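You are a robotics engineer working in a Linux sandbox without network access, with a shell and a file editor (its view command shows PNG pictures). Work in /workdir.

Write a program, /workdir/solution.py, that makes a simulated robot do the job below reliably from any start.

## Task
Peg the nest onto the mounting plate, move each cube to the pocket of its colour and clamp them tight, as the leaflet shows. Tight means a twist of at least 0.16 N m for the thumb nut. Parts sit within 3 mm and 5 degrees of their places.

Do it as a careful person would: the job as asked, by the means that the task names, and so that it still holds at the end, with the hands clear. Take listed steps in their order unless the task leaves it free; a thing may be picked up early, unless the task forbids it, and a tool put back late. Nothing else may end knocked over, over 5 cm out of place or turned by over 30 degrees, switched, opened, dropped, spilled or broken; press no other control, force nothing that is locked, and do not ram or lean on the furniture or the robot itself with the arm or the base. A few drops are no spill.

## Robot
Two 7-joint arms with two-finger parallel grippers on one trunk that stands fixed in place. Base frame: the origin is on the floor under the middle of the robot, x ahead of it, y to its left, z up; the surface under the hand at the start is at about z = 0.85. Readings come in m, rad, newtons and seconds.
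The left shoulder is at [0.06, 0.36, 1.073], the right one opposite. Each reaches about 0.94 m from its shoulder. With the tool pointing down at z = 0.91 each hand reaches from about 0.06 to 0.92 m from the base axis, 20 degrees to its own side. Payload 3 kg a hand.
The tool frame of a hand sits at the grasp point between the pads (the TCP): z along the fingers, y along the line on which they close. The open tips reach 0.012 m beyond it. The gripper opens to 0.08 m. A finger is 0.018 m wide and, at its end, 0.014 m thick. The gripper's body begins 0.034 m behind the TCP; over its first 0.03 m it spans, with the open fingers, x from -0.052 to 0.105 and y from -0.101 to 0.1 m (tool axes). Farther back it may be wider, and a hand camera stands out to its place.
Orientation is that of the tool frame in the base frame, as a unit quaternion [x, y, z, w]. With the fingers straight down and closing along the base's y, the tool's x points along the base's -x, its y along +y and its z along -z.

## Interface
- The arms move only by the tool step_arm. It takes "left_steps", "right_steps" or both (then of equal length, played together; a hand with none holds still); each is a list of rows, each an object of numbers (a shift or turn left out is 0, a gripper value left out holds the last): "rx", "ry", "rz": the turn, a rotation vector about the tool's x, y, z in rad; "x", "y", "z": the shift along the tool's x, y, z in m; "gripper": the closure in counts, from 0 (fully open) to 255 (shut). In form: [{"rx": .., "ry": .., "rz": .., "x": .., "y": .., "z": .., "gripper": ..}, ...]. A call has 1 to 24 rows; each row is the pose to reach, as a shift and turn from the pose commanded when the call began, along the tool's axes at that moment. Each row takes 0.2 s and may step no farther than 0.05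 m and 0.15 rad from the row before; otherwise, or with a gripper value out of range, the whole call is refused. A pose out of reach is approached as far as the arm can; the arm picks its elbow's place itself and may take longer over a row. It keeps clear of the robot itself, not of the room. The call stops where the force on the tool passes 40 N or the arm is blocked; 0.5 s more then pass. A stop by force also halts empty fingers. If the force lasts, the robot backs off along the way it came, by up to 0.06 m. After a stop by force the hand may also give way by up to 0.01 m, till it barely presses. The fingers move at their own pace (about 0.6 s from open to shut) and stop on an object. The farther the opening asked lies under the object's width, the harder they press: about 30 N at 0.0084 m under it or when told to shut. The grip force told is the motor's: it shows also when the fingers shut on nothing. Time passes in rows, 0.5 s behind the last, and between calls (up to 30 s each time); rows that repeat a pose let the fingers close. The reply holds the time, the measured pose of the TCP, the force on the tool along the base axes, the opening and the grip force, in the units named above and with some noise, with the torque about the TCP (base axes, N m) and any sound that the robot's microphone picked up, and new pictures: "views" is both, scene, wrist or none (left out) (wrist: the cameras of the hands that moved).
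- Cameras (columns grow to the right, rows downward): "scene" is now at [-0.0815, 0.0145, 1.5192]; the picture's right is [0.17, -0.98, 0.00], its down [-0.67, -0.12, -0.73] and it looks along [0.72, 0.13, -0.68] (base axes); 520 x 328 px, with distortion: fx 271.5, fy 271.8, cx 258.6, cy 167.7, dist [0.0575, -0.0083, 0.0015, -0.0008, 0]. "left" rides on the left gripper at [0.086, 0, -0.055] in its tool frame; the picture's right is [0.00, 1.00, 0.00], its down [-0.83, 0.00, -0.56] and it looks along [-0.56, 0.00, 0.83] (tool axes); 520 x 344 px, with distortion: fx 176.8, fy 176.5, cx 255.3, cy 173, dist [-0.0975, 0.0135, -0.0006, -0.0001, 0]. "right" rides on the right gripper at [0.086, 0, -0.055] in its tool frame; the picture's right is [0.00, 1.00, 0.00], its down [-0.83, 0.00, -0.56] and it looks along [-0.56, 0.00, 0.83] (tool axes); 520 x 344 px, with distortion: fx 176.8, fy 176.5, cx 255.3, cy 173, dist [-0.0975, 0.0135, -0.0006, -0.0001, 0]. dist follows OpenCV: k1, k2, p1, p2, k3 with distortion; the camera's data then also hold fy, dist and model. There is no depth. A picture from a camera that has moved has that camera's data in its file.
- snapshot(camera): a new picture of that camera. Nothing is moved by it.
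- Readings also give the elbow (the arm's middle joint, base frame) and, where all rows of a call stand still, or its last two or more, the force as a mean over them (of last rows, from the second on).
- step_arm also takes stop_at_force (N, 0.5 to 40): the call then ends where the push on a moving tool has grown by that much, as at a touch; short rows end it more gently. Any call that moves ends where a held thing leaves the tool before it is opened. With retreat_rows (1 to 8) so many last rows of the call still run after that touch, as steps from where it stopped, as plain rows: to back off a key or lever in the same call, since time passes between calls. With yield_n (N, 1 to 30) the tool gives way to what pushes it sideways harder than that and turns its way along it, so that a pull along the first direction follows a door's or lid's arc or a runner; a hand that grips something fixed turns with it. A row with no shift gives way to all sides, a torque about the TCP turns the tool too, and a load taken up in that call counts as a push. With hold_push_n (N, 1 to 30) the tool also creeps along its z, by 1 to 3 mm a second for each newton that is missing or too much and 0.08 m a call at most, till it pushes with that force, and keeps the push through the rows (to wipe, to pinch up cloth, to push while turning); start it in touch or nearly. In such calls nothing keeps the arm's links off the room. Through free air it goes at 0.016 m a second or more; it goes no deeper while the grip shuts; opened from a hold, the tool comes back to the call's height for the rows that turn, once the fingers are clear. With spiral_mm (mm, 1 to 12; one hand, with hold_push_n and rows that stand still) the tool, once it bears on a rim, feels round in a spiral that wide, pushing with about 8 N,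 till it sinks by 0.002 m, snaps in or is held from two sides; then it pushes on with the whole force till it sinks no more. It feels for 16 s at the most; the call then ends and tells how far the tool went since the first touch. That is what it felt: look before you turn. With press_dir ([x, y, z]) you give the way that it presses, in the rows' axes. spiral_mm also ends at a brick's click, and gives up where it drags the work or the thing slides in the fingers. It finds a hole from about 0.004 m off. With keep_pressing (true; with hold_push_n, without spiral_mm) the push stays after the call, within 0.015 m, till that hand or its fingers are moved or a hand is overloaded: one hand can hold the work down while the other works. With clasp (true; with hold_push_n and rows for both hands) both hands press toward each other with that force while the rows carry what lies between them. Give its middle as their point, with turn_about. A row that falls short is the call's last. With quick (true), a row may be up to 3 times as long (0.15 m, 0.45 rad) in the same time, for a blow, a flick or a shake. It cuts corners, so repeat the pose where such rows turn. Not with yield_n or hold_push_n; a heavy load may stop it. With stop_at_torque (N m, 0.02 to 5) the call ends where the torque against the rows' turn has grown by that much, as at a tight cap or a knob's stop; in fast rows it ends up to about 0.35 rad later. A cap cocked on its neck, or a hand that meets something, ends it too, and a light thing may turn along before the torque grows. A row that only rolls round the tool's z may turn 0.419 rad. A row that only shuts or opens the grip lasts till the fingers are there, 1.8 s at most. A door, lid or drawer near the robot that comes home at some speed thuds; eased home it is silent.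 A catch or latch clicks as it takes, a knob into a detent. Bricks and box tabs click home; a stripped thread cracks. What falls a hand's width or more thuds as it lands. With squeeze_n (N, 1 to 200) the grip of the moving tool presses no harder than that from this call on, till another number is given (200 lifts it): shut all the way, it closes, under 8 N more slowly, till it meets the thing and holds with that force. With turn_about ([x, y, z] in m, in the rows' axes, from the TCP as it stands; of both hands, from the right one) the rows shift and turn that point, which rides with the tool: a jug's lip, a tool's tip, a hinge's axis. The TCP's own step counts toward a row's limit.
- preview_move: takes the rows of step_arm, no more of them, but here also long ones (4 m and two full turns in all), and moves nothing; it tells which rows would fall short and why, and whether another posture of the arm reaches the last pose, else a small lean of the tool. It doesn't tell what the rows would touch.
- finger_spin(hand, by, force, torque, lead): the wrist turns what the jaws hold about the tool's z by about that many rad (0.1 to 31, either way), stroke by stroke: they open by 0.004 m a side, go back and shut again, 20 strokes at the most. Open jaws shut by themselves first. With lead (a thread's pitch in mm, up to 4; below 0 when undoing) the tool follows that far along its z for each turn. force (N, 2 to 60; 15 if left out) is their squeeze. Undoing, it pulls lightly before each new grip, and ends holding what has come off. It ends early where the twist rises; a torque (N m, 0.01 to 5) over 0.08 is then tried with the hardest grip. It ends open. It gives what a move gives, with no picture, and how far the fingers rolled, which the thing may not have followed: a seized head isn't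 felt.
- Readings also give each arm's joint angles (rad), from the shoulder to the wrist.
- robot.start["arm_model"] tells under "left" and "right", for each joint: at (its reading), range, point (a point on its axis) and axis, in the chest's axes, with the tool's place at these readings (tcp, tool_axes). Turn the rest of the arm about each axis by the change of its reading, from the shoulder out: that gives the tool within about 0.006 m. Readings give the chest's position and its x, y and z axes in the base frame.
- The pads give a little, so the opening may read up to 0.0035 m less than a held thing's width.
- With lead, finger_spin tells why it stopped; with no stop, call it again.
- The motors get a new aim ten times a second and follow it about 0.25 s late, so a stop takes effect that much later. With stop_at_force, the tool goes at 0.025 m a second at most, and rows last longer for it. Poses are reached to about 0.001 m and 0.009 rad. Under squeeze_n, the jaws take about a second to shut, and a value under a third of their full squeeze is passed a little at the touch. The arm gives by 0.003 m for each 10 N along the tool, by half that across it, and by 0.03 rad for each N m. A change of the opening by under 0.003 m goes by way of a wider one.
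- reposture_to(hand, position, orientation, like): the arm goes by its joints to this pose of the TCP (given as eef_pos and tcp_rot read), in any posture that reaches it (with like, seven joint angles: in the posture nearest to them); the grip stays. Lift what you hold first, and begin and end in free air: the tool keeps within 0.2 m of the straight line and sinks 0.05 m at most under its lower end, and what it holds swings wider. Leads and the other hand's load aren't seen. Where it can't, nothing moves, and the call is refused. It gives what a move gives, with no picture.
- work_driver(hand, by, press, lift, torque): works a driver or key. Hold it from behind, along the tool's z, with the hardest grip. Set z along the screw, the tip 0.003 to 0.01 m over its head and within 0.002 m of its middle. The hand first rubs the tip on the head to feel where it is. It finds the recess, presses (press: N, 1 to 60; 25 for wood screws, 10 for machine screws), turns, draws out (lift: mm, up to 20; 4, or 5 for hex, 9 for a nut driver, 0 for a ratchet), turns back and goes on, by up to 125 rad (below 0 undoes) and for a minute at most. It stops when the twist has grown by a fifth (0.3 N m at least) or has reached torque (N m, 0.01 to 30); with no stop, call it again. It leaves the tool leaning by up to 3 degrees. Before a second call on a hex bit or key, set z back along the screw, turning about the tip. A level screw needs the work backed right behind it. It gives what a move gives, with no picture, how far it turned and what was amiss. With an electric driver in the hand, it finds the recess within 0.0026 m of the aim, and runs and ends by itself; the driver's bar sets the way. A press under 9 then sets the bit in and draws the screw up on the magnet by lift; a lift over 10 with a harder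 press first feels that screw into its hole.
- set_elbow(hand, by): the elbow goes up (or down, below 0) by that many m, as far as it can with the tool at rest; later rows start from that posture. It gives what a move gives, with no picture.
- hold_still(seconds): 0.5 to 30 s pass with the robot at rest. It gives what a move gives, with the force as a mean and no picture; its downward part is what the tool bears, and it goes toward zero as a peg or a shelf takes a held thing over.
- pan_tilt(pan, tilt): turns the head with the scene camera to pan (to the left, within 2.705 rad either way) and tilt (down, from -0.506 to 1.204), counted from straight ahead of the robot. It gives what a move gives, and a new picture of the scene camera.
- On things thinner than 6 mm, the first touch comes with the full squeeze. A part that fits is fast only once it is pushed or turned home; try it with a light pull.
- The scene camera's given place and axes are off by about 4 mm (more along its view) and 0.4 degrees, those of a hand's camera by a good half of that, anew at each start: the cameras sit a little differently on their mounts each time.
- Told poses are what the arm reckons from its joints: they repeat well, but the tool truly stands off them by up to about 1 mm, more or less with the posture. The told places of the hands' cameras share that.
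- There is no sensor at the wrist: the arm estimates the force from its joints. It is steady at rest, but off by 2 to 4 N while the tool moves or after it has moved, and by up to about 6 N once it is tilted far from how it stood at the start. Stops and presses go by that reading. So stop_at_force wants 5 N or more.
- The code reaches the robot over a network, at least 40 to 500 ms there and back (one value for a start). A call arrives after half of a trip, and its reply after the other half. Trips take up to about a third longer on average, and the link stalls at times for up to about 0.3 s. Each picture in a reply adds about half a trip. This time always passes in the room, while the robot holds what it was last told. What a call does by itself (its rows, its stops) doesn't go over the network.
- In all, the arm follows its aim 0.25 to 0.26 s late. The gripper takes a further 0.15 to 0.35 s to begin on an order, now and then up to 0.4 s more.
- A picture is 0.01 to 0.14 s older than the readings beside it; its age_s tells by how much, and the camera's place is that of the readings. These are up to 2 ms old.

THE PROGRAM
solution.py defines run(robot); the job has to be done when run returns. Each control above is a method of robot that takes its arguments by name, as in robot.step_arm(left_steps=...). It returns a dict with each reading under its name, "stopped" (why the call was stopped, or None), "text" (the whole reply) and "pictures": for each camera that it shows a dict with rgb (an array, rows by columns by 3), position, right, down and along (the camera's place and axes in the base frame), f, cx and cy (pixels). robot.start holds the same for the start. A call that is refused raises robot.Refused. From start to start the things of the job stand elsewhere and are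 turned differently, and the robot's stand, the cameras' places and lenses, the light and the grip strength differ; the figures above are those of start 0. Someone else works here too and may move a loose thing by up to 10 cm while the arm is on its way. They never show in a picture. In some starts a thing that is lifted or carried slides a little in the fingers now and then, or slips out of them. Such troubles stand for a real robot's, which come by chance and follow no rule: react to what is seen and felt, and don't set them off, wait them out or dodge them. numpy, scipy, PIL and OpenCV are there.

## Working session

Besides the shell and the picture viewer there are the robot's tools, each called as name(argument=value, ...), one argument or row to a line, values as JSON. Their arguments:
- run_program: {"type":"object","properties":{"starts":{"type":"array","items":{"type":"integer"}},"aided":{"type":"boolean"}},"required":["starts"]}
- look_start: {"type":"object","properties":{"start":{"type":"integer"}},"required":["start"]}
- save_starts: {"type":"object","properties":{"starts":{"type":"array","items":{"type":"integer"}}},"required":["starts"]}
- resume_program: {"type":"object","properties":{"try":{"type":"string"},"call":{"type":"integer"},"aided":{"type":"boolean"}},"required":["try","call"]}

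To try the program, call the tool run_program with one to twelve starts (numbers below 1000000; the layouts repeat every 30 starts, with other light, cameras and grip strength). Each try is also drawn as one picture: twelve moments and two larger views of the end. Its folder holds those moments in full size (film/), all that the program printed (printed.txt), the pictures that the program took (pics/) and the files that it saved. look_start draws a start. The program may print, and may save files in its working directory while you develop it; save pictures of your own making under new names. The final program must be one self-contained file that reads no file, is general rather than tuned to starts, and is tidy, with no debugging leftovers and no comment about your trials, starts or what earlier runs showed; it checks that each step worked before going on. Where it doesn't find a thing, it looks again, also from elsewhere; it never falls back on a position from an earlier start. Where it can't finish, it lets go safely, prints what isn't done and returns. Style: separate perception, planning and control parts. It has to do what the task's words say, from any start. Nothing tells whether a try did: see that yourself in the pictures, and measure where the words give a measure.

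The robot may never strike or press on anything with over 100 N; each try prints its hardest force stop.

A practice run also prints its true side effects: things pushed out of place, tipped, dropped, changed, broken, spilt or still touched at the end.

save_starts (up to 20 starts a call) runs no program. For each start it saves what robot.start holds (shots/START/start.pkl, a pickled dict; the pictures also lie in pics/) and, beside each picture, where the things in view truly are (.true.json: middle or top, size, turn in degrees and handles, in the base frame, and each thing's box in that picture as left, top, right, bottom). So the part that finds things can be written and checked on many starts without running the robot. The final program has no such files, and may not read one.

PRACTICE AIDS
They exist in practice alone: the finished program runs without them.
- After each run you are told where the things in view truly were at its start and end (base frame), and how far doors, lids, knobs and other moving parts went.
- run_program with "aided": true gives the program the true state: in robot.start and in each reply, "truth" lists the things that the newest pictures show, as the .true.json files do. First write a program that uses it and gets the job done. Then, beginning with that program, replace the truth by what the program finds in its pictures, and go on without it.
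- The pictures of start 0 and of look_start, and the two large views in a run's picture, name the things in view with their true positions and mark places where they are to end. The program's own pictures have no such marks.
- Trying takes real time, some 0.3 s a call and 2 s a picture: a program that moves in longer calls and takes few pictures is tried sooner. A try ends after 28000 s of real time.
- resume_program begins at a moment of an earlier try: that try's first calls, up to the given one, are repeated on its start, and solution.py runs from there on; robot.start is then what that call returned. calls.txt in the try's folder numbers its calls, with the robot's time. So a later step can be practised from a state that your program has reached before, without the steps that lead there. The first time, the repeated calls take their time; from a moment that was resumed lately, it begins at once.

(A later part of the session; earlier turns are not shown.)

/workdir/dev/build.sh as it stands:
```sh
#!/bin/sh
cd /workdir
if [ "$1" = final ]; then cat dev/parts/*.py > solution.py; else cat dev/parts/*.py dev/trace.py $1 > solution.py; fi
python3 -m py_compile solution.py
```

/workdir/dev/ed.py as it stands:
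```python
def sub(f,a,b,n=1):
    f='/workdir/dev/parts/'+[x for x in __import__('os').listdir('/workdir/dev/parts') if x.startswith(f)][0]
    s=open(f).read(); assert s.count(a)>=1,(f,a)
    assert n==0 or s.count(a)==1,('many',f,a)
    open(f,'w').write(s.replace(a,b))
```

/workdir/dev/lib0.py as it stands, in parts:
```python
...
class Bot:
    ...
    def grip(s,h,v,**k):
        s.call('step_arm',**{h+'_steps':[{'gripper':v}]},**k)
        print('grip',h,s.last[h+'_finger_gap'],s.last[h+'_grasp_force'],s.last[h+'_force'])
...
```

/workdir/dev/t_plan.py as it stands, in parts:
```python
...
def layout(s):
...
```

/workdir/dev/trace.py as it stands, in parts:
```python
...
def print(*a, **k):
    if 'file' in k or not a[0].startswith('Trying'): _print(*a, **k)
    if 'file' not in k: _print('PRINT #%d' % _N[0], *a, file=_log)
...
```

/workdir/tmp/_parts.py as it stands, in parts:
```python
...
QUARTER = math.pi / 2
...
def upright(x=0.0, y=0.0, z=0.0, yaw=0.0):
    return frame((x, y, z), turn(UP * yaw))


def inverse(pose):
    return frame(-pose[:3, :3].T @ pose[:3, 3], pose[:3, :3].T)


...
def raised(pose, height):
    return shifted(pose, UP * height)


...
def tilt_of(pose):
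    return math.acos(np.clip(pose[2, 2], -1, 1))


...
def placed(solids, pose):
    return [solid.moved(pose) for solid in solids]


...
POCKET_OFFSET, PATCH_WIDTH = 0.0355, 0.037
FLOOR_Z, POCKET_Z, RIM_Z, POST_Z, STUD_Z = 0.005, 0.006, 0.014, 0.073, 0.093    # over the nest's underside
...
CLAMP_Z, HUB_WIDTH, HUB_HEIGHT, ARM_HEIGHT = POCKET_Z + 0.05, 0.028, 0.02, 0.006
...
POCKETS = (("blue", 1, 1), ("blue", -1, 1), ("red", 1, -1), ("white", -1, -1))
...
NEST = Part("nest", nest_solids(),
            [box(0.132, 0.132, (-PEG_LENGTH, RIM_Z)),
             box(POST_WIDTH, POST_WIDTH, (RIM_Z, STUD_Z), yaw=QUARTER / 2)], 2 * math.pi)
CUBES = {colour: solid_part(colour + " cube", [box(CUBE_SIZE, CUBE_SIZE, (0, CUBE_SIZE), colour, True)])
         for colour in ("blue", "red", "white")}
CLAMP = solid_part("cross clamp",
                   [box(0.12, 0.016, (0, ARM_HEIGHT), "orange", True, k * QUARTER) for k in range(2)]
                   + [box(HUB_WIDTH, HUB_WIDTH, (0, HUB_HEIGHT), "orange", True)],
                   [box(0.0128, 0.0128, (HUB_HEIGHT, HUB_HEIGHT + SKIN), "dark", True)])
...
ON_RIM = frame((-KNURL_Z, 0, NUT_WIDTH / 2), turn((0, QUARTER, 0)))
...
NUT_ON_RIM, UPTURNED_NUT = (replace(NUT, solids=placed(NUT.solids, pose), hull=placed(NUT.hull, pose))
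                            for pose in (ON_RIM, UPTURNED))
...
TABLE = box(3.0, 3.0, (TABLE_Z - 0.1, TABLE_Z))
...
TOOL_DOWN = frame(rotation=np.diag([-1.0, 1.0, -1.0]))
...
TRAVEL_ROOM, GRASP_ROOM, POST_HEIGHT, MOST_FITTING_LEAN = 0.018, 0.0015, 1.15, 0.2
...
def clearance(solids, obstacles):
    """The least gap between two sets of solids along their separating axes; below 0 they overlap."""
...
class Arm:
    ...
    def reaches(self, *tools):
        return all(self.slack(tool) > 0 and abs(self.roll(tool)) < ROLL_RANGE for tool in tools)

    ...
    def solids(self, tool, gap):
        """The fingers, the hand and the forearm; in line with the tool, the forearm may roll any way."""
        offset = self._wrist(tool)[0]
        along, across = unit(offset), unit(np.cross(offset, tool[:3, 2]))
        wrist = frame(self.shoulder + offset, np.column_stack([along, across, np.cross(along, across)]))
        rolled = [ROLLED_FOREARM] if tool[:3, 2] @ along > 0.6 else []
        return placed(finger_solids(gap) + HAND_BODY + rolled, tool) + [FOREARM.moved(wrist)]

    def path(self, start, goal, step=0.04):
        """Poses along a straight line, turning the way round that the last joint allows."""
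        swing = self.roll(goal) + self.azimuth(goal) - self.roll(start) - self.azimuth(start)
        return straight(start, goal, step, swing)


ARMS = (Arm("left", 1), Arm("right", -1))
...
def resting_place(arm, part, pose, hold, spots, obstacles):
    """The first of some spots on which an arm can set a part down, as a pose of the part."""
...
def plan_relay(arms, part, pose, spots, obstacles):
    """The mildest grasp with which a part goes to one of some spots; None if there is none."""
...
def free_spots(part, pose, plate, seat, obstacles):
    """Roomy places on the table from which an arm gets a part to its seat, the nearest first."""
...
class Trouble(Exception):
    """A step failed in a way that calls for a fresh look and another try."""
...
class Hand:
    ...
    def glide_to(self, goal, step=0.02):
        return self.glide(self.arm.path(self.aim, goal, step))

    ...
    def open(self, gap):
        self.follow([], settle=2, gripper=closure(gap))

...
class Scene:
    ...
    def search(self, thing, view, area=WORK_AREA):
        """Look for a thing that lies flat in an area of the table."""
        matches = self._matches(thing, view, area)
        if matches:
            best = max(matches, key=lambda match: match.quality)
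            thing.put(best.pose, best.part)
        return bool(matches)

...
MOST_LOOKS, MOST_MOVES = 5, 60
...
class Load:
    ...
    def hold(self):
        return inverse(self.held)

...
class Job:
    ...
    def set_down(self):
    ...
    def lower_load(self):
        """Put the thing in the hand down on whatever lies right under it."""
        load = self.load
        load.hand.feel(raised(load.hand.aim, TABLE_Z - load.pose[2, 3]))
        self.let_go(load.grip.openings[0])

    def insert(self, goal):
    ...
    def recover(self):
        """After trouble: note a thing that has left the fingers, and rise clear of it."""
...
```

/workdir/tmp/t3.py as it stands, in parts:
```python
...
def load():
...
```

run_program(
  starts=[129,133,154,161,172,188],
  aided=true,
)

```text
start 129: the program ran to its end; ended at 813 s after 260 calls; force stops 0; side effects: none; picture: runs/036_start129/film.png
truly, at the start (base frame, m): cube nest middle [0.725, 0.166, 0.906], turned 18.0 degrees; blue cube middle [0.641, -0.275, 0.875], turned 154.0 degrees; white cube middle [0.756, -0.352, 0.875], turned -132.0 degrees; red cube middle [0.789, -0.174, 0.875], turned 100.0 degrees; blue cube middle [0.547, -0.346, 0.875], turned -109.0 degrees; cross clamp middle [0.675, 0.365, 0.864], turned -48.0 degrees; thumb nut middle [0.541, 0.223, 0.858], turned -58.0 degrees; nest kit tray middle [0.66, 0.31, 0.857], turned -90.0 degrees; cube fixture leaflet middle [0.92, 0.09, 0.983], turned -90.0 degrees
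truly, at the end (base frame, m): cube nest middle [0.615, -0.002, 0.907], turned -90.0 degrees; blue cube middle [0.65, 0.034, 0.896], turned 179.0 degrees; white cube middle [0.579, -0.036, 0.896], turned -90.0 degrees; red cube middle [0.65, -0.036, 0.896], turned 180.0 degrees; blue cube middle [0.58, 0.034, 0.896], turned -91.0 degrees; cross clamp middle [0.614, -0.001, 0.931], turned -45.0 degrees; thumb nut middle [0.615, -0.002, 0.949], turned -141.0 degrees; nest kit tray middle [0.66, 0.31, 0.857], turned -90.0 degrees
truly, parts that move: feeder power switch turns from -12 (shut) to 12 (open) degrees: -12 at the start, -12 to -12 on the way, -12 at the end
The thumb nut bears a twist of 0.44 N m and stands 0.1 mm over the clamp.
The fixture is built and clamped tight.

start 133: the program ran to its end; ended at 790 s after 261 calls; force stops 0; side effects: none; picture: runs/036_start133/film.png
truly, at the start (base frame, m): cube nest middle [0.715, 0.225, 0.906], turned -8.0 degrees; blue cube middle [0.776, 0.005, 0.875], turned 2.0 degrees; white cube middle [0.584, -0.132, 0.875], turned 155.0 degrees; red cube middle [0.764, -0.256, 0.875], turned -153.0 degrees; blue cube middle [0.672, -0.405, 0.875], turned -24.0 degrees; cross clamp middle [0.675, 0.415, 0.864], turned -48.0 degrees; thumb nut middle [0.606, 0.556, 0.858], turned -21.0 degrees; nest kit tray middle [0.66, 0.36, 0.857], turned -90.0 degrees
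truly, at the end (base frame, m): cube nest middle [0.615, 0.049, 0.907], turned -90.0 degrees; blue cube middle [0.58, 0.084, 0.896], turned -1.0 degrees; white cube middle [0.58, 0.014, 0.896], turned 180.0 degrees; red cube middle [0.649, 0.014, 0.896], turned -90.0 degrees; blue cube middle [0.65, 0.084, 0.896], turned 0.0 degrees; cross clamp middle [0.614, 0.049, 0.931], turned -45.0 degrees; thumb nut middle [0.615, 0.049, 0.949], turned -25.0 degrees; nest kit tray middle [0.66, 0.36, 0.857], turned -90.0 degrees
truly, parts that move: feeder power switch turns from -12 (shut) to 12 (open) degrees: -12 at the start, -12 to -12 on the way, -12 at the end; hopper lid turns from 0 (shut) to 110 (open) degrees: -0 at the start, -0 to -0 on the way, -0 at the end
The thumb nut bears a twist of 0.51 N m and stands 0.4 mm over the clamp.
The fixture is built and clamped tight.

start 154: the program ran to its end; ended at 717 s after 248 calls; force stops 0; side effects: none; picture: runs/036_start154/film.png
truly, at the start (base frame, m): cube nest middle [0.621, 0.237, 0.906], turned 7.0 degrees; blue cube middle [0.73, -0.288, 0.875], turned 16.0 degrees; white cube middle [0.817, -0.197, 0.875], turned -59.0 degrees; red cube middle [0.535, -0.277, 0.875], turned 7.0 degrees; blue cube middle [0.814, -0.38, 0.875], turned -63.0 degrees; cross clamp middle [0.675, 0.415, 0.864], turned -48.0 degrees; thumb nut middle [0.804, 0.386, 0.858], turned 74.0 degrees; nest kit tray middle [0.66, 0.359, 0.857], turned -90.0 degrees; cube fixture leaflet middle [0.92, 0.14, 0.983], turned -90.0 degrees
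truly, at the end (base frame, m): cube nest middle [0.615, 0.049, 0.907], turned -90.0 degrees; blue cube middle [0.58, 0.085, 0.896], turned 90.0 degrees; white cube middle [0.58, 0.015, 0.896], turned 0.0 degrees; red cube middle [0.65, 0.014, 0.896], turned -1.0 degrees; blue cube middle [0.65, 0.084, 0.896], turned -1.0 degrees; cross clamp middle [0.615, 0.049, 0.931], turned -46.0 degrees; thumb nut middle [0.615, 0.049, 0.949], turned 151.0 degrees; nest kit tray middle [0.66, 0.359, 0.857], turned -90.0 degrees
truly, parts that move: feeder power switch turns from -12 (shut) to 12 (open) degrees: -12 at the start, -12 to -12 on the way, -12 at the end
The thumb nut bears a twist of 0.48 N m and stands 0.7 mm over the clamp.
The fixture is built and clamped tight.

start 161: the program ran to its end; ended at 763 s after 342 calls; force stops 53, the hardest at 52 N; side effects: none; picture: runs/036_start161/film.png
truly, at the start (base frame, m): cube nest middle [0.71, 0.123, 0.905], turned -90.0 degrees; blue cube middle [0.927, -0.378, 0.875], turned 165.0 degrees; white cube middle [0.665, -0.347, 0.875], turned 30.0 degrees; red cube middle [0.806, -0.233, 0.875], turned 108.0 degrees; blue cube middle [0.629, -0.557, 0.875], turned -25.0 degrees; cross clamp middle [0.734, 0.288, 0.864], turned -42.0 degrees; thumb nut middle [0.559, 0.238, 0.858], turned 174.0 degrees; nest kit tray middle [0.71, 0.21, 0.857], turned -90.0 degrees
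truly, at the end (base frame, m): cube nest middle [0.665, -0.101, 0.907], turned -90.0 degrees; blue cube middle [0.63, -0.066, 0.896], turned -90.0 degrees; white cube middle [0.63, -0.135, 0.896], turned 90.0 degrees; red cube middle [0.7, -0.135, 0.896], turned -180.0 degrees; blue cube middle [0.7, -0.066, 0.896], turned 0.0 degrees; cross clamp middle [0.664, -0.101, 0.931], turned -46.0 degrees; thumb nut middle [0.461, -0.127, 0.858], turned 86.0 degrees
truly, parts that move: feeder power switch turns from -12 (shut) to 12 (open) degrees: -12 at the start, -12 to -12 on the way, -12 at the end
Giving up: too many tries
Not done: the thumb nut is not in place; the thumb nut is not tight.

start 172: the program ran to its end; ended at 761 s after 257 calls; force stops 0; side effects: none; picture: runs/036_start172/film.png
truly, at the start (base frame, m): cube nest middle [0.71, 0.123, 0.905], turned -90.0 degrees; blue cube middle [0.885, -0.387, 0.875], turned 117.0 degrees; white cube middle [0.771, -0.496, 0.875], turned 85.0 degrees; red cube middle [0.593, -0.452, 0.875], turned -64.0 degrees; blue cube middle [0.881, -0.295, 0.875], turned 72.0 degrees; cross clamp middle [0.731, 0.296, 0.864], turned -32.0 degrees; thumb nut middle [0.676, 0.02, 0.857], turned -17.0 degrees
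truly, at the end (base frame, m): cube nest middle [0.665, -0.102, 0.907], turned -90.0 degrees; blue cube middle [0.7, -0.066, 0.896], turned 180.0 degrees; white cube middle [0.63, -0.136, 0.896], turned 180.0 degrees; red cube middle [0.699, -0.136, 0.896], turned 0.0 degrees; blue cube middle [0.63, -0.066, 0.896], turned 90.0 degrees; cross clamp middle [0.664, -0.102, 0.931], turned -45.0 degrees; thumb nut middle [0.665, -0.102, 0.949], turned 176.0 degrees
truly, parts that move: feeder power switch turns from -12 (shut) to 12 (open) degrees: -12 at the start, -12 to -12 on the way, -12 at the end; hopper lid turns from 0 (shut) to 110 (open) degrees: -0 at the start, -0 to -0 on the way, -0 at the end
The thumb nut bears a twist of 0.31 N m and stands -0.2 mm over the clamp.
The fixture is built and clamped tight.

start 188: the program ran to its end; ended at 635 s after 222 calls; force stops 0; side effects: none; picture: runs/036_start188/film.png
truly, at the start (base frame, m): cube nest middle [0.567, 0.13, 0.905], turned 162.0 degrees; blue cube middle [0.759, -0.269, 0.875], turned 129.0 degrees; white cube middle [0.523, -0.466, 0.875], turned 126.0 degrees; red cube middle [0.555, -0.237, 0.875], turned 148.0 degrees; blue cube middle [0.77, -0.484, 0.875], turned -53.0 degrees; cross clamp middle [0.675, 0.315, 0.864], turned -48.0 degrees; thumb nut middle [0.515, 0.258, 0.858], turned -74.0 degrees; nest kit tray middle [0.66, 0.26, 0.857], turned -90.0 degrees
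truly, at the end (base frame, m): cube nest middle [0.615, -0.052, 0.907], turned -90.0 degrees; blue cube middle [0.58, -0.016, 0.896], turned 180.0 degrees; white cube middle [0.579, -0.086, 0.896], turned 180.0 degrees; red cube middle [0.65, -0.086, 0.896], turned 179.0 degrees; blue cube middle [0.65, -0.016, 0.896], turned 0.0 degrees; cross clamp middle [0.615, -0.051, 0.931], turned -45.0 degrees; thumb nut middle [0.615, -0.052, 0.949], turned 86.0 degrees; nest kit tray middle [0.661, 0.26, 0.857], turned -90.0 degrees
truly, parts that move: feeder power switch turns from -12 (shut) to 12 (open) degrees: -12 at the start, -12 to -12 on the way, -12 at the end
The thumb nut bears a twist of 0.25 N m and stands -0.1 mm over the clamp.
The fixture is built and clamped tight.
```

```bash
cd /workdir; grep -E "^(PRINT|DROP|PICK|LETGO)" runs/036_start161/log.txt | cut -c1-170 | sed -n '14,40p'; n=$(grep -m1 -B1 "passed its limit" runs/036_start161/log.txt | grep -o "^#[0-9]*" | tr -d '#'); python3 dev/lg.py 036_start161 $((n-14)) $((n+5)) | grep -v nofind | cut -c1-230
```

```text
LETGO cross clamp (0.6645 -0.0986 0.9217 y44.9 t0.2) vs seat [-0.1 -0.6  0.9]
PICK thumb nut (0.5592 0.2394 0.8489 y0.0 t0.0) left lean 0.00 settle [0. 0. 0.] open 0.056 cost 1.6 [0.    0.    0.016]
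PRINT #152 Trying again: the fingers did not close on the thumb nut as they should
PRINT #154 Trying again: the thumb nut is not where it was
PICK thumb nut (0.5291 0.2800 0.8490 y-0.2 t20.5) left lean 0.00 settle [0. 0. 0.] open 0.056 cost 2.3 [0.    0.    0.019]
DROP nut row 5 [0.553  0.1989 0.9555]
PRINT #165 Trying again: injected drop of the nut
PICK thumb nut (0.6361 0.1709 0.8594 y0.0 t41.7) left lean 0.73 settle [-0.48 -0.55  0.  ] open 0.056 cost 12.1 [-0.0058  0.005   0.0186]
PRINT #185 Trying again: the fingers did not close on the thumb nut as they should
PICK thumb nut/RIM (0.6458 0.1680 0.8540 y0.9 t0.0) left lean 0.00 settle [ 0.   0.7 -0. ] open 0.044 cost 11.9 [0.   0.   0.02]
DROP nut row 9 [0.5448 0.1707 0.946 ]
PRINT #196 Trying again: injected drop of the nut
PICK thumb nut (0.4317 0.1613 0.8497 y-1.5 t24.3) left lean 0.00 settle [0. 0. 0.] open 0.056 cost 2.4 [-0.     0.     0.019]
DROP nut row 10 [0.5723 0.0018 0.9869]
PRINT #213 Trying again: injected drop of the nut
PICK thumb nut (0.4230 0.1563 0.8488 y0.2 t0.0) left lean 0.00 settle [0. 0. 0.] open 0.056 cost 1.6 [0.    0.    0.016]
PRINT #228 Trying again: the left hand did not arrive (stopped in row 11 (left hand): the held thing left the tool; the commanded pose is now the measured one)
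PICK thumb nut/RIM (0.5013 -0.0928 0.8492 y-99.1 t0.0) right lean 0.40 settle [-0.05 -0.7  -0.14] open 0.056 cost 17.3 [0.   0.   0.02]
PRINT #244 Trying again: the right hand did not arrive (stopped in row 21 (right hand): the force on the tool passed its limit at 43 N (the readings are from after the st
PRINT #246 Trying again: the right hand did not arrive (stopped in row 10 (right hand): the force on the tool passed its limit at 40 N (the readings are from after the st
PRINT #248 Trying again: the right hand did not arrive (stopped in row 10 (right hand): the force on the tool passed its limit at 43 N (the readings are from after the st
PRINT #250 Trying again: the right hand did not arrive (stopped in row 10 (right hand): the force on the tool passed its limit at 40 N (the readings are from after the st
PRINT #252 Trying again: the right hand did not arrive (stopped in row 10 (right hand): the force on the tool passed its limit at 42 N (the readings are from after the st
PRINT #254 Trying again: the right hand did not arrive (stopped in row 10 (right hand): the force on the tool passed its limit at 52 N (the readings are from after the st
PRINT #256 Trying again: the right hand did not arrive (stopped in row 10 (right hand): the force on the tool passed its limit at 43 N (the readings are from after the st
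PRINT #258 Trying again: the right hand did not arrive (stopped in row 10 (right hand): the force on the tool passed its limit at 40 N (the readings are from after the st
PRINT #260 Trying again: the right hand did not arrive (stopped in row 10 (right hand): the force on the tool passed its limit at 40 N (the readings are from after the st
#230 step L 7r t525.8 [0.5407 0.03 1.0262] F [1.6 -0.4 -1.8] Tz 0.13 gap 0.0 31.6
#231 step L 6r g0 t527.6 [0.5265 0.1104 1.0433] F [2.4 -1.0 -1.3] Tz 0.03 gap 0.0801 0.1
#232 snap L
   fit thumb nut (0.5020 -0.0962 0.8498 y-0.0 t5.4) d [0. 0. 0.] q 0.67/0.92 n77 found v1 err [-0.5 -3.8 -5.2] dyaw 9.0 tt 90
   fit thumb nut (0.5019 -0.0831 0.8606 y0.2 t5.3) d [0. 0. 0.] q 0.66/0.84 n77 found v1 err [-0.4 9.3 5.5] dyaw 9.2 tt 90
#233 step L 16r t533.5 [0.4509 0.477 1.1499] F [1.1 0.4 -0.7] Tz 0.16 gap 0.0801 0.0
#234 step R 16r g0 t537.3 [ 0.4926 -0.1381 0.9839] F [0.1 0.8 1.0] Tz 0.11 gap 0.0801 0.2
#235 snap R
   fit thumb nut/UP (0.5012 -0.0941 0.8571 y-0.0 t20.7) d [-0.8 2.1 7.3] q 0.57/1.00 n229 any nutfit v2 err [-0.2 1.7 1.6] dyaw 9.0 tt 90
   fit thumb nut/UP (0.5012 -0.0941 0.8571 y0.0 t20.7) d [-0. -0. -0.] q 0.71/1.00 n125 inplace v1 err [-0.2 1.7 1.5] dyaw 9.0 tt 90
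#236 step R 9r g140 t543.5 [ 0.5153 -0.1158 0.968 ] F [-0.8 -0.4 -1.1] Tz 0.12 gap 0.0363 0.1
#237 snap R
   fit thumb nut/UP (0.5003 -0.0942 0.8570 y0.4 t19.7) d [-0.9 -0.1 -0. ] q 0.59/1.00 n143 v1 err [-0.9 1.4 1.6] dyaw 9.4 tt 90
#238 step R 16r g140 t547.5 [ 0.5075 -0.064 0.9402] F [-0.7 0.1 -0.2] Tz 0.15 gap 0.0363 0.1
#239 snap R
   fit thumb nut/UP (0.5021 -0.0972 0.8561 y-0.9 t33.7) d [ 1.8 -3. -1. ] q 0.45/0.76 n176 v1 err [ 0.5 0.2 -0.3] dyaw 8.1 tt 90
   fit thumb nut (0.5006 -0.0973 0.8483 y-0.0 t19.0) d [0. 0. 0.] q 0.47/0.74 n122 found v1 err [ 0.2 -2.3 -7.2] dyaw 9.0 tt 90
   fit thumb nut/RIM (0.5013 -0.0928 0.8492 y-99.1 t0.2) d [0.7 4.5 1. ] q 0.82/1.00 n258 any nutfit v2 err [-0.3 2.7 -0.3] dyaw -0.1 tt 90
   fit thumb nut/RIM (0.5013 -0.0929 0.8492 y-99.2 t0.2) d [-0. -0. -0.] q 0.85/1.00 n142 inplace v1 err [-0.3 2.6 -0.3] dyaw -0.2 tt 90
PICK thumb nut/RIM (0.5013 -0.0928 0.8492 y-99.1 t0.0) right lean 0.40 settle [-0.05 -0.7  -0.14] open 0.056 cost 17.3 [0.   0.   0.02]
#240 step R 13r g77 t556.7 [ 0.4919 -0.1191 0.9353] F [1.0 2.6 -0.3] Tz -0.01 gap 0.0563 0.1
#241 step R 5r t558.3 [ 0.4962 -0.1094 0.9108] F [0.9 1.0 0.7] Tz 0.06 gap 0.0563 0.1
#242 step R 13r feel t561.5 [ 0.5009 -0.0932 0.8689] F [-0.9 0.4 -0.9] Tz 0.07 gap 0.0563 0.1
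#243 step R 1r g255 t562.9 [ 0.5008 -0.0932 0.8689] F [-1.0 0.3 -0.5] Tz 0.08 gap 0.0271 42.6
#244 step R 23r t567.8 [ 0.4561 -0.0697 0.9158] F [4.8 6.0 -0.2] Tz 0.18 gap 0.0268 43.3  stopped in row 21 (right hand): the force on the tool passed its limit at 43 N (the readings ar
PRINT #244 Trying again: the right hand did not arrive (stopped in row 21 (right hand): the force on the tool passed its limit at 43 N (the readings are from after the stop); the commanded pose is now
#245 step R 4r t568.5 [ 0.4547 -0.0683 0.9161] F [1.5 2.2 -1.5] Tz 0.03 gap 0.0268 42.8  stopped in row 1 (right hand): the force on the tool passed its limit at 40 N (the readings are
#246 step R 12r t571.5 [ 0.4566 -0.0707 0.9163] F [1.8 1.2 1.3] Tz 0.12 gap 0.0268 43.9  stopped in row 10 (right hand): the force on the tool passed its limit at 40 N (the readings are
PRINT #246 Trying again: the right hand did not arrive (stopped in row 10 (right hand): the force on the tool passed its limit at 40 N (the readings are from after the stop); the commanded pose is now
#247 step R 4r t572.8 [ 0.4555 -0.0698 0.9166] F [0.7 2.1 -0.2] Tz -0.05 gap 0.0268 42.7 
#248 step R 12r t575.5 [ 0.4546 -0.0694 0.9159] F [3.5 -3.7 -4.1] Tz 0.05 gap 0.0268 43.0  stopped in row 10 (right hand): the force on the tool passed its limit at 43 N (the readings a
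PRINT #248 Trying again: the right hand did not arrive (stopped in row 10 (right hand): the force on the tool passed its limit at 43 N (the readings are from after the stop); the commanded pose is now
#249 step R 4r t576.2 [ 0.4531 -0.068 0.9169] F [1.1 2.1 -1.3] Tz 0.03 gap 0.0268 43.0  stopped in row 1 (right hand): the force on the tool passed its limit at 40 N (the readings are 
```

```bash
cd /workdir; cat > tmp/tw3.py <<'E'
import re,sys
for run in sys.argv[1:]:
    L=open(f'runs/{run}/log.txt').read().split('\n')
    i=max(k for k,l in enumerate(L) if re.match(r'#\d+ finger_spin',l))
    print(run, L[i+1][-110:])
    o=[]
    for k in range(i,len(L)):
        l=L[k]
        if l.startswith('#') and 'snapshot' in l: break
        if l.startswith('      t'):
            m=re.search(r'T \[\S+ \S+ (\S+)\] gap (\S+)',l); o.append(f"{float(m.group(1)):.2f}/{float(m.group(2))*1000:.1f}")
    print('  ',' '.join(o))
E
python3 tmp/tw3.py 036_start188 036_start172 036_start129 033_start183
```

```text
036_start188 p 0.0414 0.1 fingers rolled: 2.723 | strokes: 3 | stopped: the twist at the wrist rose to the torque asked for
   -0.05/41.4 -0.07/55.2 -0.12/55.2 -0.22/55.2 -0.13/55.2 -0.06/55.2 -0.05/55.2 0.03/55.2 0.05/55.2 0.02/55.2 -0.02/27.5 0.10/27.5 -0.01/27.5 -0.06/27.3 -0.14/27.1 -0.24/26.6 -0.08/26.4 0.09/26.4 0.01/26.8 -0.10/27.3 -0.26/27.5 -0.04/27.5 -0.05/27.5 -0.04/27.3 0.05/27.1 -0.06/26.8 -0.09/26.4 0.27/26.4 0.18/26.8 0.25/27.1 0.22/27.3 -0.04/56.3 -0.08/56.3 -0.03/56.3
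036_start172 p 0.0415 0.0 fingers rolled: 6.964 | strokes: 5 | stopped: the twist at the wrist rose to the torque asked for
   -0.23/41.5 -0.23/55.4 -0.08/55.4 -0.12/55.4 -0.15/55.4 -0.05/55.4 -0.04/55.4 -0.09/55.4 0.01/55.4 -0.03/55.4 -0.07/27.0 0.19/27.2 0.12/27.4 0.07/27.5 -0.03/27.5 0.07/27.4 0.05/27.4 0.07/27.0 0.10/26.6 0.20/26.4 0.31/26.4 0.14/26.5 0.23/26.9 0.15/27.1 0.19/27.4 0.18/27.5 0.23/27.5 0.23/27.5 0.16/27.4 -0.06/27.0 0.01/26.6 0.19/26.4 0.21/26.5 0.25/26.9 0.19/27.1 -0.07/56.2 -0.16/56.2 -0.17/56.2
036_start129 p 0.0415 0.1 fingers rolled: 2.618 | strokes: 3 | stopped: the twist at the wrist rose to the torque asked for
   -0.09/41.5 -0.07/55.4 0.01/55.4 -0.03/55.4 0.00/55.4 -0.06/55.4 0.06/55.4 -0.05/55.4 -0.03/55.4 -0.02/55.4 0.04/26.7 -0.02/26.4 0.16/26.2 0.45/26.2 0.36/26.5 0.24/26.9 0.17/27.0 0.12/27.2 -0.02/27.2 0.01/27.0 -0.01/26.9 -0.06/26.5 -0.03/26.2 0.27/26.2 0.42/26.4 0.45/26.7 0.32/27.0 0.29/27.2 0.12/27.2 0.07/27.2 -0.05/27.0 -0.07/26.9 -0.26/26.4 0.10/26.2 0.36/26.2 0.28/26.5 0.19/26.9 -0.16/55.9 0.00/55.9 -0.04/55.9
033_start183 p 0.0413 0.0 fingers rolled: 3.211 | strokes: 4 | stopped: the twist at the wrist rose to the torque asked for
   0.03/41.3 -0.04/41.3 0.12/41.3 0.05/41.3 -0.15/41.3 -0.02/41.3 -0.05/41.3 -0.03/41.3 -0.01/26.9 0.02/26.6 -0.04/26.2 0.23/26.2 0.35/26.4 0.34/26.7 0.30/27.0 0.24/27.2 -0.06/27.4 0.08/27.2 -0.13/27.0 -0.02/26.9 -0.07/26.6 -0.01/26.2 0.40/26.2 0.32/26.6 0.38/26.9 0.21/27.0 0.16/27.2 0.08/27.2 0.06/27.2 -0.01/27.0 0.04/26.7 -0.13/26.2 0.17/26.2 0.32/26.4 0.37/26.9 -0.06/55.7 -0.14/55.7 -0.19/55.7
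```

View /workdir/runs/036_start161/film.png

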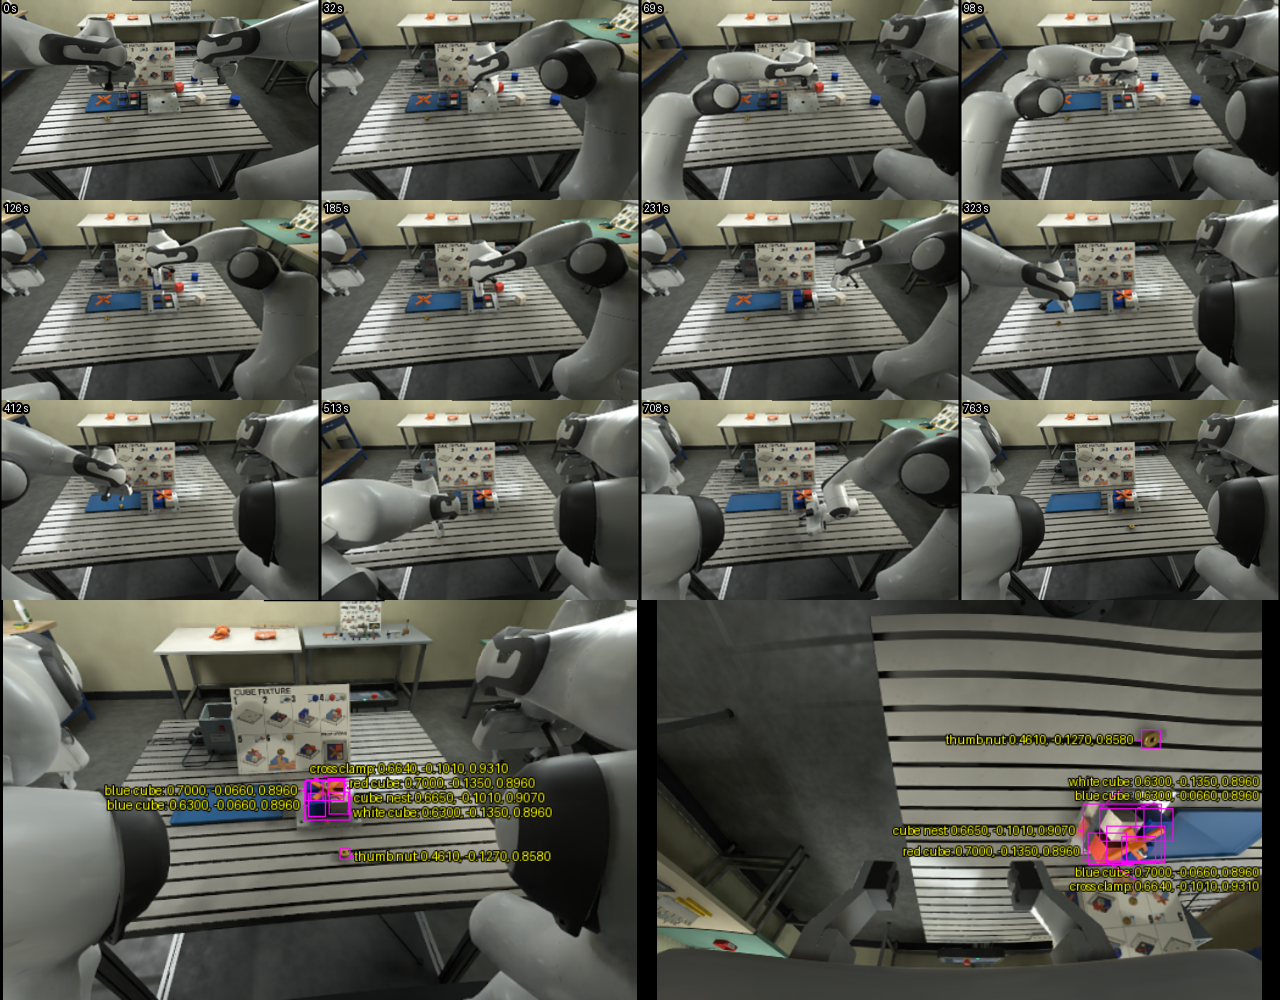

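```bash
cd /workdir; python3 - <<'E'
import re,glob
for d in sorted(glob.glob('runs/02[08]_*')+glob.glob('runs/03*_*')):
    try: t=open(d+'/log.txt').read()
    except: continue
    m=re.findall(r'bears a twist of (\S+)',t)
    if not m: continue
    side=re.findall(r"finger_spin \{'hand': '(\w+)'",t)[-1]
    g=re.findall(r"gap 0.02[67]\d* (\S+)",t[t.rindex('finger_spin'):])
    print(d[5:].replace('_start',':'),side[0],g[len(g)//2],m[-1],end=' | ')
E
echo; grep -A2 "^#24[456] " runs/036_start161/log.txt | cut -c1-420; tail -8 runs/036_start161/log.txt | cut -c1-300
```

```text
020:61 l 43.4 0.20 | 020:64 l 40.0 0.26 | 020:66 l 28.2 0.27 | 020:67 r 42.9 0.22 | 020:70 l 35.4 0.21 | 020:74 l 27.7 0.28 | 020:79 r 41.3 0.21 | 020:83 r 35.7 0.20 | 020:86 l 28.2 0.20 | 028:102 r 44.0 0.60 | 028:105 l 28.1 0.40 | 028:106 r 42.9 0.74 | 028:107 r 40.9 0.56 | 028:110 l 32.8 0.49 | 028:112 r 42.3 0.70 | 028:114 l 40.4 0.56 | 028:116 l 18.3 0.33 | 028:117 r 23.4 0.35 | 028:93 r 23.0 0.38 | 028:95 l 33.5 0.56 | 030:120 l 31.2 0.32 | 030:122 l 24.2 0.46 | 030:128 r 44.8 0.59 | 030:131 r 31.5 0.56 | 030:138 r 38.3 0.51 | 030:141 r 31.8 0.52 | 030:145 r 40.5 0.51 | 032:120 l 30.8 0.43 | 032:131 r 31.9 0.46 | 032:138 l 37.8 0.49 | 032:145 r 41.8 0.57 | 032:149 l 30.7 0.39 | 032:152 l 36.0 0.59 | 032:157 r 24.1 0.40 | 033:166 r 42.3 0.59 | 033:177 r 27.4 0.47 | 033:183 r 28.6 0.39 | 036:129 l 35.4 0.44 | 036:133 l 38.0 0.51 | 036:154 l 29.4 0.48 | 036:172 r 24.9 0.31 | 036:188 r 21.5 0.25 | 
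#244 step_arm {'right_steps': "23 rows, last {'x': -0.0191, 'y': 0.052, 'z': -0.0247, 'rx': -0.0763, 'ry': -0.7024, 'rz': -0.0855}"}
      t567.8 [ 0.4561 -0.0697  0.9158] F [4.8, 6.0, -0.2] T [-0.19, 0.41, 0.18] gap 0.0268 43.3 stops so far: 1, the hardest at 43 N | stopped in row 21 (right hand): the force on the tool passed its limit at 43 N (the readings are from after the stop); the commanded pose is now the measured one
         off [0. 0. 0.] [0. 0. 0.]
--
#245 step_arm {'right_steps': '4 rows, last {}'}
      t568.5 [ 0.4547 -0.0683  0.9161] F [1.5, 2.2, -1.5] T [-0.02, -0.08, 0.03] gap 0.0268 42.8 stops so far: 2, the hardest at 43 N | stopped in row 1 (right hand): the force on the tool passed its limit at 40 N (the readings are from after the stop); the commanded pose is now the measured one
         off [0. 0. 0.] [0. 0. 0.]
#246 step_arm {'right_steps': "12 rows, last {'x': 0.0154, 'y': 0.0002, 'z': 0.0065, 'rx': 0.0046, 'ry': -0.0032, 'rz': -0.006}"}
      t571.5 [ 0.4566 -0.0707  0.9163] F [1.8, 1.2, 1.3] T [-0.14, 0.04, 0.12] gap 0.0268 43.9 stops so far: 3, the hardest at 43 N | stopped in row 10 (right hand): the force on the tool passed its limit at 40 N (the readings are from after the stop); the commanded pose is now the measured one
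         off [0. 0. 0.] [0. 0. 0.]
      t756.3 [0.4512 0.4773 1.1501] F [1.4, -0.8, -0.9] T [0.03, 0.23, 0.11] gap 0.0801 0.0 stops so far: 53, the hardest at 52 N
         off [0.4 0.4 0.1] [-0.11  0.23  0.  ]
#341 step_arm {'right_steps': "23 rows, last {'x': 0.033, 'y': -0.0339, 'z': -0.4192, 'rx': 0.8143, 'ry': 0.8919, 'rz': 1.2265}"}
      t761.6 [ 0.4517 -0.4632  1.1442] F [-1.0, -0.1, -0.6] T [-0.05, -0.14, 0.18] gap 0.0561 0.0 stops so far: 53, the hardest at 52 N
#342 step_arm {'right_steps': "4 rows, last {'x': 0.001, 'y': -0.0171, 'z': -0.0066, 'rx': -0.011, 'ry': 0.0458, 'rz': 0.064}"}
      t763.0 [ 0.4517 -0.4803  1.15  ] F [0.0, -0.4, -0.6] T [0.01, -0.09, 0.18] gap 0.0561 0.0 stops so far: 53, the hardest at 52 N
         off [ 1.7 -0.3  0. ] [-0.23 -0.11  0.23]
PRINT #342 Not done: the thumb nut is not in place; the thumb nut is not tight.
```

```bash
cd /workdir; cat > tmp/e3.py <<'E'
import sys; sys.path.insert(0,'dev')
from ed import sub
sub('60','topple=0.7','topple=-0.7')
sub('60','''        if arm.reaches(tool, raised(tool, height)):
''','''        if arm.reaches(tool, raised(tool, height)) and clearance(arm.solids(tool, gap), [TABLE]) > -GRASP_ROOM:
''')
sub('80','MOST_LOOKS, MOST_MOVES = 5, 60\n','MOST_LOOKS, MOST_MOVES, MOST_KNOCKS = 5, 60, 3\n')
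sub('80','''        self.tight = False

''','''        self.knocks = 0
        self.tight = False

''')
sub('80','''            raise Trouble("the %s hand did not arrive (%s)" % (hand.side, hand.reply["stopped"] or "out of reach"))
''','''            reason = hand.reply["stopped"] or "out of reach"
            if "force" in reason:
                self.knocks += 1
                hand.glide_to(raised(hand.aim, 0.04))
            raise Trouble("the %s hand did not arrive (%s)" % (hand.side, reason))
''')
sub('80','''            self.insert(goal)
        else:
            self.set_down()
''','''            self.insert(goal)
        elif load.chances >= -2:
            self.set_down()
        else:
            self.lower_load()
''')
sub('80','''                self.recover()
        raise Trouble("too many tries")
''','''                self.recover()
            if self.knocks >= MOST_KNOCKS:
                raise Trouble("the arms keep meeting something that does not show")
        raise Trouble("too many tries")
''')
E
python3 tmp/e3.py; cat > tmp/d3.py <<'E'
import sys; sys.path.insert(0,'dev')
from t_plan import *
rng=np.random.default_rng(1)
plate,things,fixed=layout(11)
seat=plate@upright(z=0.085)
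fix=fixed+placed(NEST.hull,plate)+placed(CLAMP.hull,plate@upright(z=CLAMP_Z,yaw=QUARTER/2))+[x for c,i,j in POCKETS for x in placed(CUBES[c].hull,plate@upright(i*POCKET_OFFSET,j*POCKET_OFFSET,POCKET_Z))]
print(plate[:3,3])
for k in range(24):
    z=0.85
    p=upright(rng.uniform(0.42,0.85),rng.uniform(-0.3,0.5),z,rng.uniform(0,6.28))
    if k>=16: p=plate@upright(yaw=QUARTER*k)@upright(rng.uniform(-0.06,0.06),0.083,0,rng.uniform(0,6.28))
    while clearance(placed(NUT_ON_RIM.hull,p),fix)<-1e-4 and p[2,3]<0.87: p=raised(p,0.001)
    t0=time.time()
    sp=free_spots(NUT_ON_RIM,p,plate,seat,fix); g=plan_relay(ARMS,NUT_ON_RIM,p,sp,fix)
    if g is None: print(p[:3,3],'NONE','%.0fs'%(time.time()-t0)); continue
    goal=resting_place(g.arm,NUT_ON_RIM,p,inverse(g.held),sp,fix); tool=goal@inverse(g.held); real=tool@inverse(g.hold)@ON_RIM
    print(p[:3,3],g.arm.side[0],'w%.3f lean %.2f > %.2f'%(g.grip.width,tilt_of(g.hold@TOOL_DOWN),tilt_of(tool@TOOL_DOWN)),'axis z %.2f'%real[2,2],goal[:2,3],'table %.4f'%clearance(g.arm.solids(tool,0.03),[TABLE]),'%.0fs'%(time.time()-t0))
E
python3 tmp/d3.py
```

```text
[ 0.66 -0.1   0.86]
[0.64 0.46 0.85] l w0.027 lean 0.00 > 0.70 axis z -0.64 [0.57 0.38] table 0.0017 0s
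[ 0.83 -0.05  0.85] r w0.027 lean 0.25 > 0.45 axis z 0.64 [ 0.78 -0.28] table 0.0051 0s
[0.78 0.03 0.86] l w0.027 lean 0.00 > 0.70 axis z 0.64 [0.54 0.08] table 0.0017 0s
[0.43 0.3  0.85] l w0.027 lean 0.00 > 0.70 axis z 0.64 [0.45 0.35] table 0.0017 0s
[0.56 0.33 0.85] l w0.027 lean 0.00 > 0.70 axis z 0.64 [0.51 0.32] table 0.0017 0s
[ 0.62 -0.19  0.86] r w0.016 lean 0.00 > 0.00 axis z 0.00 [ 0.63 -0.28] table 0.0080 6s
[ 0.51 -0.09  0.85] r w0.016 lean 0.00 > 0.00 axis z 0.00 [ 0.48 -0.04] table 0.0050 3s
[0.54 0.09 0.85] l w0.027 lean 0.00 > 0.70 axis z -0.64 [0.54 0.14] table 0.0017 0s
[0.83 0.28 0.85] l w0.027 lean 0.00 > 0.70 axis z 0.64 [0.57 0.38] table 0.0017 0s
[ 0.54 -0.17  0.85] r w0.027 lean 0.00 > 0.70 axis z -0.64 [ 0.48 -0.22] table 0.0017 0s
[ 0.64 -0.21  0.86] r w0.027 lean 0.40 > 0.30 axis z 0.64 [ 0.63 -0.28] table 0.0057 0s
[0.75 0.19 0.85] l w0.027 lean 0.00 > 0.70 axis z -0.64 [0.57 0.23] table 0.0047 0s
[0.44 0.12 0.85] l w0.027 lean 0.00 > 0.70 axis z 0.64 [0.42 0.17] table 0.0017 0s
[0.45 0.21 0.85] l w0.027 lean 0.00 > 0.70 axis z -0.64 [0.42 0.17] table 0.0017 0s
[ 0.67 -0.09  0.87] NONE 7s
[0.64 0.11 0.86] l w0.027 lean 0.00 > 0.70 axis z -0.64 [0.57 0.11] table 0.0017 0s
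[ 0.69 -0.02  0.86] l w0.027 lean 0.25 > 0.45 axis z 0.62 [0.57 0.08] table 0.0021 3s
[ 0.58 -0.06  0.86] r w0.016 lean 0.87 > 0.87 axis z 0.00 [ 0.48 -0.07] table 0.0050 9s
[ 0.72 -0.18  0.86] r w0.016 lean 0.25 > 0.25 axis z 0.00 [ 0.72 -0.28] table 0.0060 3s
[ 0.74 -0.07  0.86] NONE 5s
[ 0.66 -0.02  0.86] NONE 7s
[ 0.58 -0.08  0.86] r w0.016 lean 0.25 > 0.25 axis z 0.00 [ 0.48 -0.07] table 0.0060 4s
[ 0.69 -0.18  0.86] r w0.027 lean 0.25 > 0.45 axis z -0.64 [ 0.69 -0.28] table 0.0021 0s
[ 0.74 -0.14  0.86] r w0.016 lean 0.25 > 0.25 axis z 0.00 [ 0.75 -0.28] table 0.0030 4s
```

```bash
cd /workdir; cat dev/mkresume.py; echo ----; cat dev/x_res.py | head -30; grep -n "calib\|DROP" runs/033_start172/log.txt runs/033_start161/log.txt
```

```text
"""usage: mkresume.py RUN CALL : writes dev/x_res.py, which restores the job's state at that call."""
import sys,re,pickle,glob,math,os
import numpy as np
run,call=sys.argv[1],int(sys.argv[2])
prior=sys.argv[3] if len(sys.argv)>3 else run     # the run that holds the calibration
d='/workdir/runs/'+run
cal=[];n=0;seated=[]
for l in open('/workdir/runs/'+prior+'/log.txt'):
    m=re.match(r"#(\d+) ",l)
    if m: n=int(m.group(1))
    if l.startswith('   calib'):
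        cal.append(([float(x) for x in re.search(r'\[(.*?)\]',l).group(1).split()],[float(x) for x in re.search(r'\((\S+) (\S+) (\S+) y(\S+)',l).groups()]))
truth={}
for f in sorted(glob.glob('/workdir/runs/'+prior+'/[0-9]*.pkl')):
    if prior==run and int(os.path.basename(f)[:3])>call: break
    ts=pickle.load(open(f,'rb'))['truth']
    for name in {t['name'] for t in ts}:
        same=[t for t in ts if t['name']==name and 'yaw' in t]
        if name=='blue cube' and len(same)<2: continue
        if same: truth[name]=[(t['centre'],t['yaw']) for t in same]
open('/workdir/dev/x_res.py','w').write(f'''
_CAL={cal!r}
_TR={truth!r}
_init=Job.__init__
def _init2(self,robot):
    _init(self,robot); s=self.scene
    s.plate.put(upright(*_CAL[0][1][:3],math.radians(_CAL[0][1][3])))
    for arm,(c,p) in zip(reversed(ARMS),_CAL):
        self.hands[arm].adjust(np.array(c),s.plate.pose[:3,3]-p[:3])
    for t in [s.tray]+s.parts:
        name=[k for k,v in _NAMES.items() if v is t.part][0]
        if _TR.get(name):
            c,yaw=_TR[name].pop()
            mid={{NEST:0.0425,CLAMP:0.01,NUT:0.008,TRAY:0.007}}.get(t.part,0.025)
            t.put(upright(c[0],c[1],c[2]-mid,math.radians(yaw+90)))
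    for seat in s.seats:
        if not s.fill(seat): break
    L('RESUME',[seat.thing is not None for seat in s.seats])
Job.__init__=_init2
Job.survey=lambda self: True
Job.calibrate=lambda self,arm: True
_fetch=Job.fetch
Job.fetch=lambda self,seat: seat.thing is not None or _fetch(self,seat)
''')
----

_CAL=[([-0.0018, -0.0016, 0.0036, -0.004, 0.0005, 0.0015], [0.6155, -0.1509, 0.865, 0.1]), ([0.0004, 0.0008, 0.0005, -0.0012, 0.0031, 0.0011], [0.6146, -0.1524, 0.865, 0.0])]
_TR={'cube nest': [([0.615, -0.151, 0.907], -90.0)], 'white cube': [([0.58, -0.185, 0.896], -90.0)], 'blue cube': [([0.581, -0.115, 0.896], -90.0), ([0.651, -0.115, 0.896], 90.0)], 'cross clamp': [([0.615, -0.15, 0.931], -44.0)], 'red cube': [([0.651, -0.185, 0.896], 0.0)], 'thumb nut': [([0.477, 0.297, 0.858], -106.0)], 'nest kit tray': [([0.66, 0.16, 0.857], -90.0)], 'cube fixture leaflet': [([0.92, -0.06, 0.983], -90.0)], 'screw feeder': [([1.07, 0.229, 0.924], 90.0)], 'feeder plug': [([1.102, 0.34, 0.879], 90.0)]}
_init=Job.__init__
def _init2(self,robot):
    _init(self,robot); s=self.scene
    s.plate.put(upright(*_CAL[0][1][:3],math.radians(_CAL[0][1][3])))
    for arm,(c,p) in zip(reversed(ARMS),_CAL):
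        self.hands[arm].adjust(np.array(c),s.plate.pose[:3,3]-p[:3])
    for t in [s.tray]+s.parts:
        name=[k for k,v in _NAMES.items() if v is t.part][0]
        if _TR.get(name):
            c,yaw=_TR[name].pop()
            mid={NEST:0.0425,CLAMP:0.01,NUT:0.008,TRAY:0.007}.get(t.part,0.025)
            t.put(upright(c[0],c[1],c[2]-mid,math.radians(yaw+90)))
    for seat in s.seats:
        if not s.fill(seat): break
    L('RESUME',[seat.thing is not None for seat in s.seats])
Job.__init__=_init2
Job.survey=lambda self: True
Job.calibrate=lambda self,arm: True
_fetch=Job.fetch
Job.fetch=lambda self,seat: seat.thing is not None or _fetch(self,seat)
runs/033_start172/log.txt:59:   calib 5 [ 0.0008  0.0011 -0.0026 -0.0002  0.0064  0.0015] (0.6646 -0.1027 0.8650 y-0.0 t0.0)
runs/033_start172/log.txt:90:   calib 5 [ 0.001   0.0025  0.0006 -0.0021 -0.0016  0.0021] (0.6639 -0.1009 0.8650 y-0.4 t0.0)
runs/033_start172/log.txt:515:DROP nut row 6 [ 0.6672 -0.0773  0.9958]
runs/033_start161/log.txt:60:   calib 5 [ 0.001  -0.0003  0.0009 -0.0015 -0.0017  0.0006] (0.6646 -0.0993 0.8650 y-0.0 t0.0)
runs/033_start161/log.txt:91:   calib 5 [ 0.0011  0.0014  0.0021 -0.0034  0.0034 -0.0001] (0.6654 -0.1024 0.8650 y-0.1 t0.0)
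runs/033_start161/log.txt:469:DROP nut row 5 [0.583  0.162  0.9458]
runs/033_start161/log.txt:529:DROP nut row 9 [ 0.6412 -0.0239  0.9875]
```

```bash
cd /workdir; sed -i '/^_fetch=Job.fetch$/d; /^Job.fetch=lambda/d' dev/mkresume.py; tail -5 dev/mkresume.py; grep -n "MOST_KNOCKS\|topple=" dev/parts/*.py; python3 dev/mkresume.py 033_start172 173; grep "^_TR" dev/x_res.py | cut -c1-600; python3 dev/lg.py 033_start172 160 173 | grep -v "nofind\|fit" | cut -c1-120; sh dev/build.sh dev/x_res.py
```

```text
    L('RESUME',[seat.thing is not None for seat in s.seats])
Job.__init__=_init2
Job.survey=lambda self: True
Job.calibrate=lambda self,arm: True
''')
dev/parts/60_plan.py:203:                     most_skew=0.3, topple=-0.7, spare=BY_ITS_FACES),
dev/parts/80_job.py:5:MOST_LOOKS, MOST_MOVES, MOST_KNOCKS = 5, 60, 3
dev/parts/80_job.py:335:            if self.knocks >= MOST_KNOCKS:
_TR={'cross clamp': [([0.665, -0.102, 0.931], -45.0)], 'cube nest': [([0.665, -0.101, 0.907], -90.0)], 'blue cube': [([0.701, -0.066, 0.896], 180.0), ([0.629, -0.066, 0.896], 90.0)], 'red cube': [([0.7, -0.136, 0.896], 0.0)], 'thumb nut': [([0.666, -0.055, 0.892], -132.0)], 'white cube': [([0.631, -0.136, 0.896], 180.0)], 'nest kit tray': [([0.71, 0.21, 0.857], -90.0)], 'cube fixture leaflet': [([0.97, -0.01, 0.983], -90.0)], 'screw feeder': [([1.12, 0.278, 0.924], 90.0)], 'feeder plug': [([1.152, 0.389, 0.879], 90.0)]}
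#160 step L 4r g77 t386.9 [0.6749 0.0202 0.9359] F [-1.6 -0.1 -1.0] Tz -0.22 gap 0.0556 0.1
#161 step L 5r t388.7 [0.6747 0.02 0.9096] F [-0.8 -2.0 -0.3] Tz -0.08 gap 0.0556 0.1
#162 step L 13r feel t392.1 [0.6743 0.0199 0.8639] F [1.1 -0.7 0.1] Tz -0.09 gap 0.0556 0.0
#163 step L 1r g255 t393.5 [0.6746 0.02 0.8641] F [1.9 -0.4 0.1] Tz -0.03 gap 0.0278 24.8
#164 step L 8r t396.5 [ 0.6634 -0.0993 1.0124] F [0.7 -0.5 0.3] Tz 0.02 gap 0.0359 0.1
#165 step L 4r t398.1 [ 0.6635 -0.0993 1.0125] F [0.7 -0.2 0.5] Tz -0.01 gap 0.0359 0.0
#166 step L 1r g255 t399.5 [ 0.6635 -0.1004 1.0126] F [0.7 0.4 1.0] Tz -0.02 gap 0.0 19.7
DROP nut row 6 [ 0.6672 -0.0773  0.9958]
PRINT #166 Trying again: injected drop of the nut
#167 step L 4r t401.1 [ 0.6635 -0.1004 1.0127] F [0.8 0.6 1.3] Tz -0.04 gap 0.0 19.4
#168 step L 7r t403.3 [ 0.6637 -0.0999 1.0724] F [0.5 -0.1 -0.5] Tz -0.02 gap 0.0 19.5
#169 step L 24r t408.9 [0.451 0.4806 1.152 ] F [-0.4 -0.2 0.1] Tz -0.24 gap 0.0 19.7
#170 step R 16r g0 t413.0 [ 0.6353 -0.1798 1.0413] F [-1.1 -0.6 1.2] Tz -0.26 gap 0.08 0.0
#171 snap R
#172 step R 9r g0 t416.2 [ 0.5881 -0.1346 1.0437] F [0.3 0.9 -0.2] Tz -0.21 gap 0.08 0.1
#173 snap R
```

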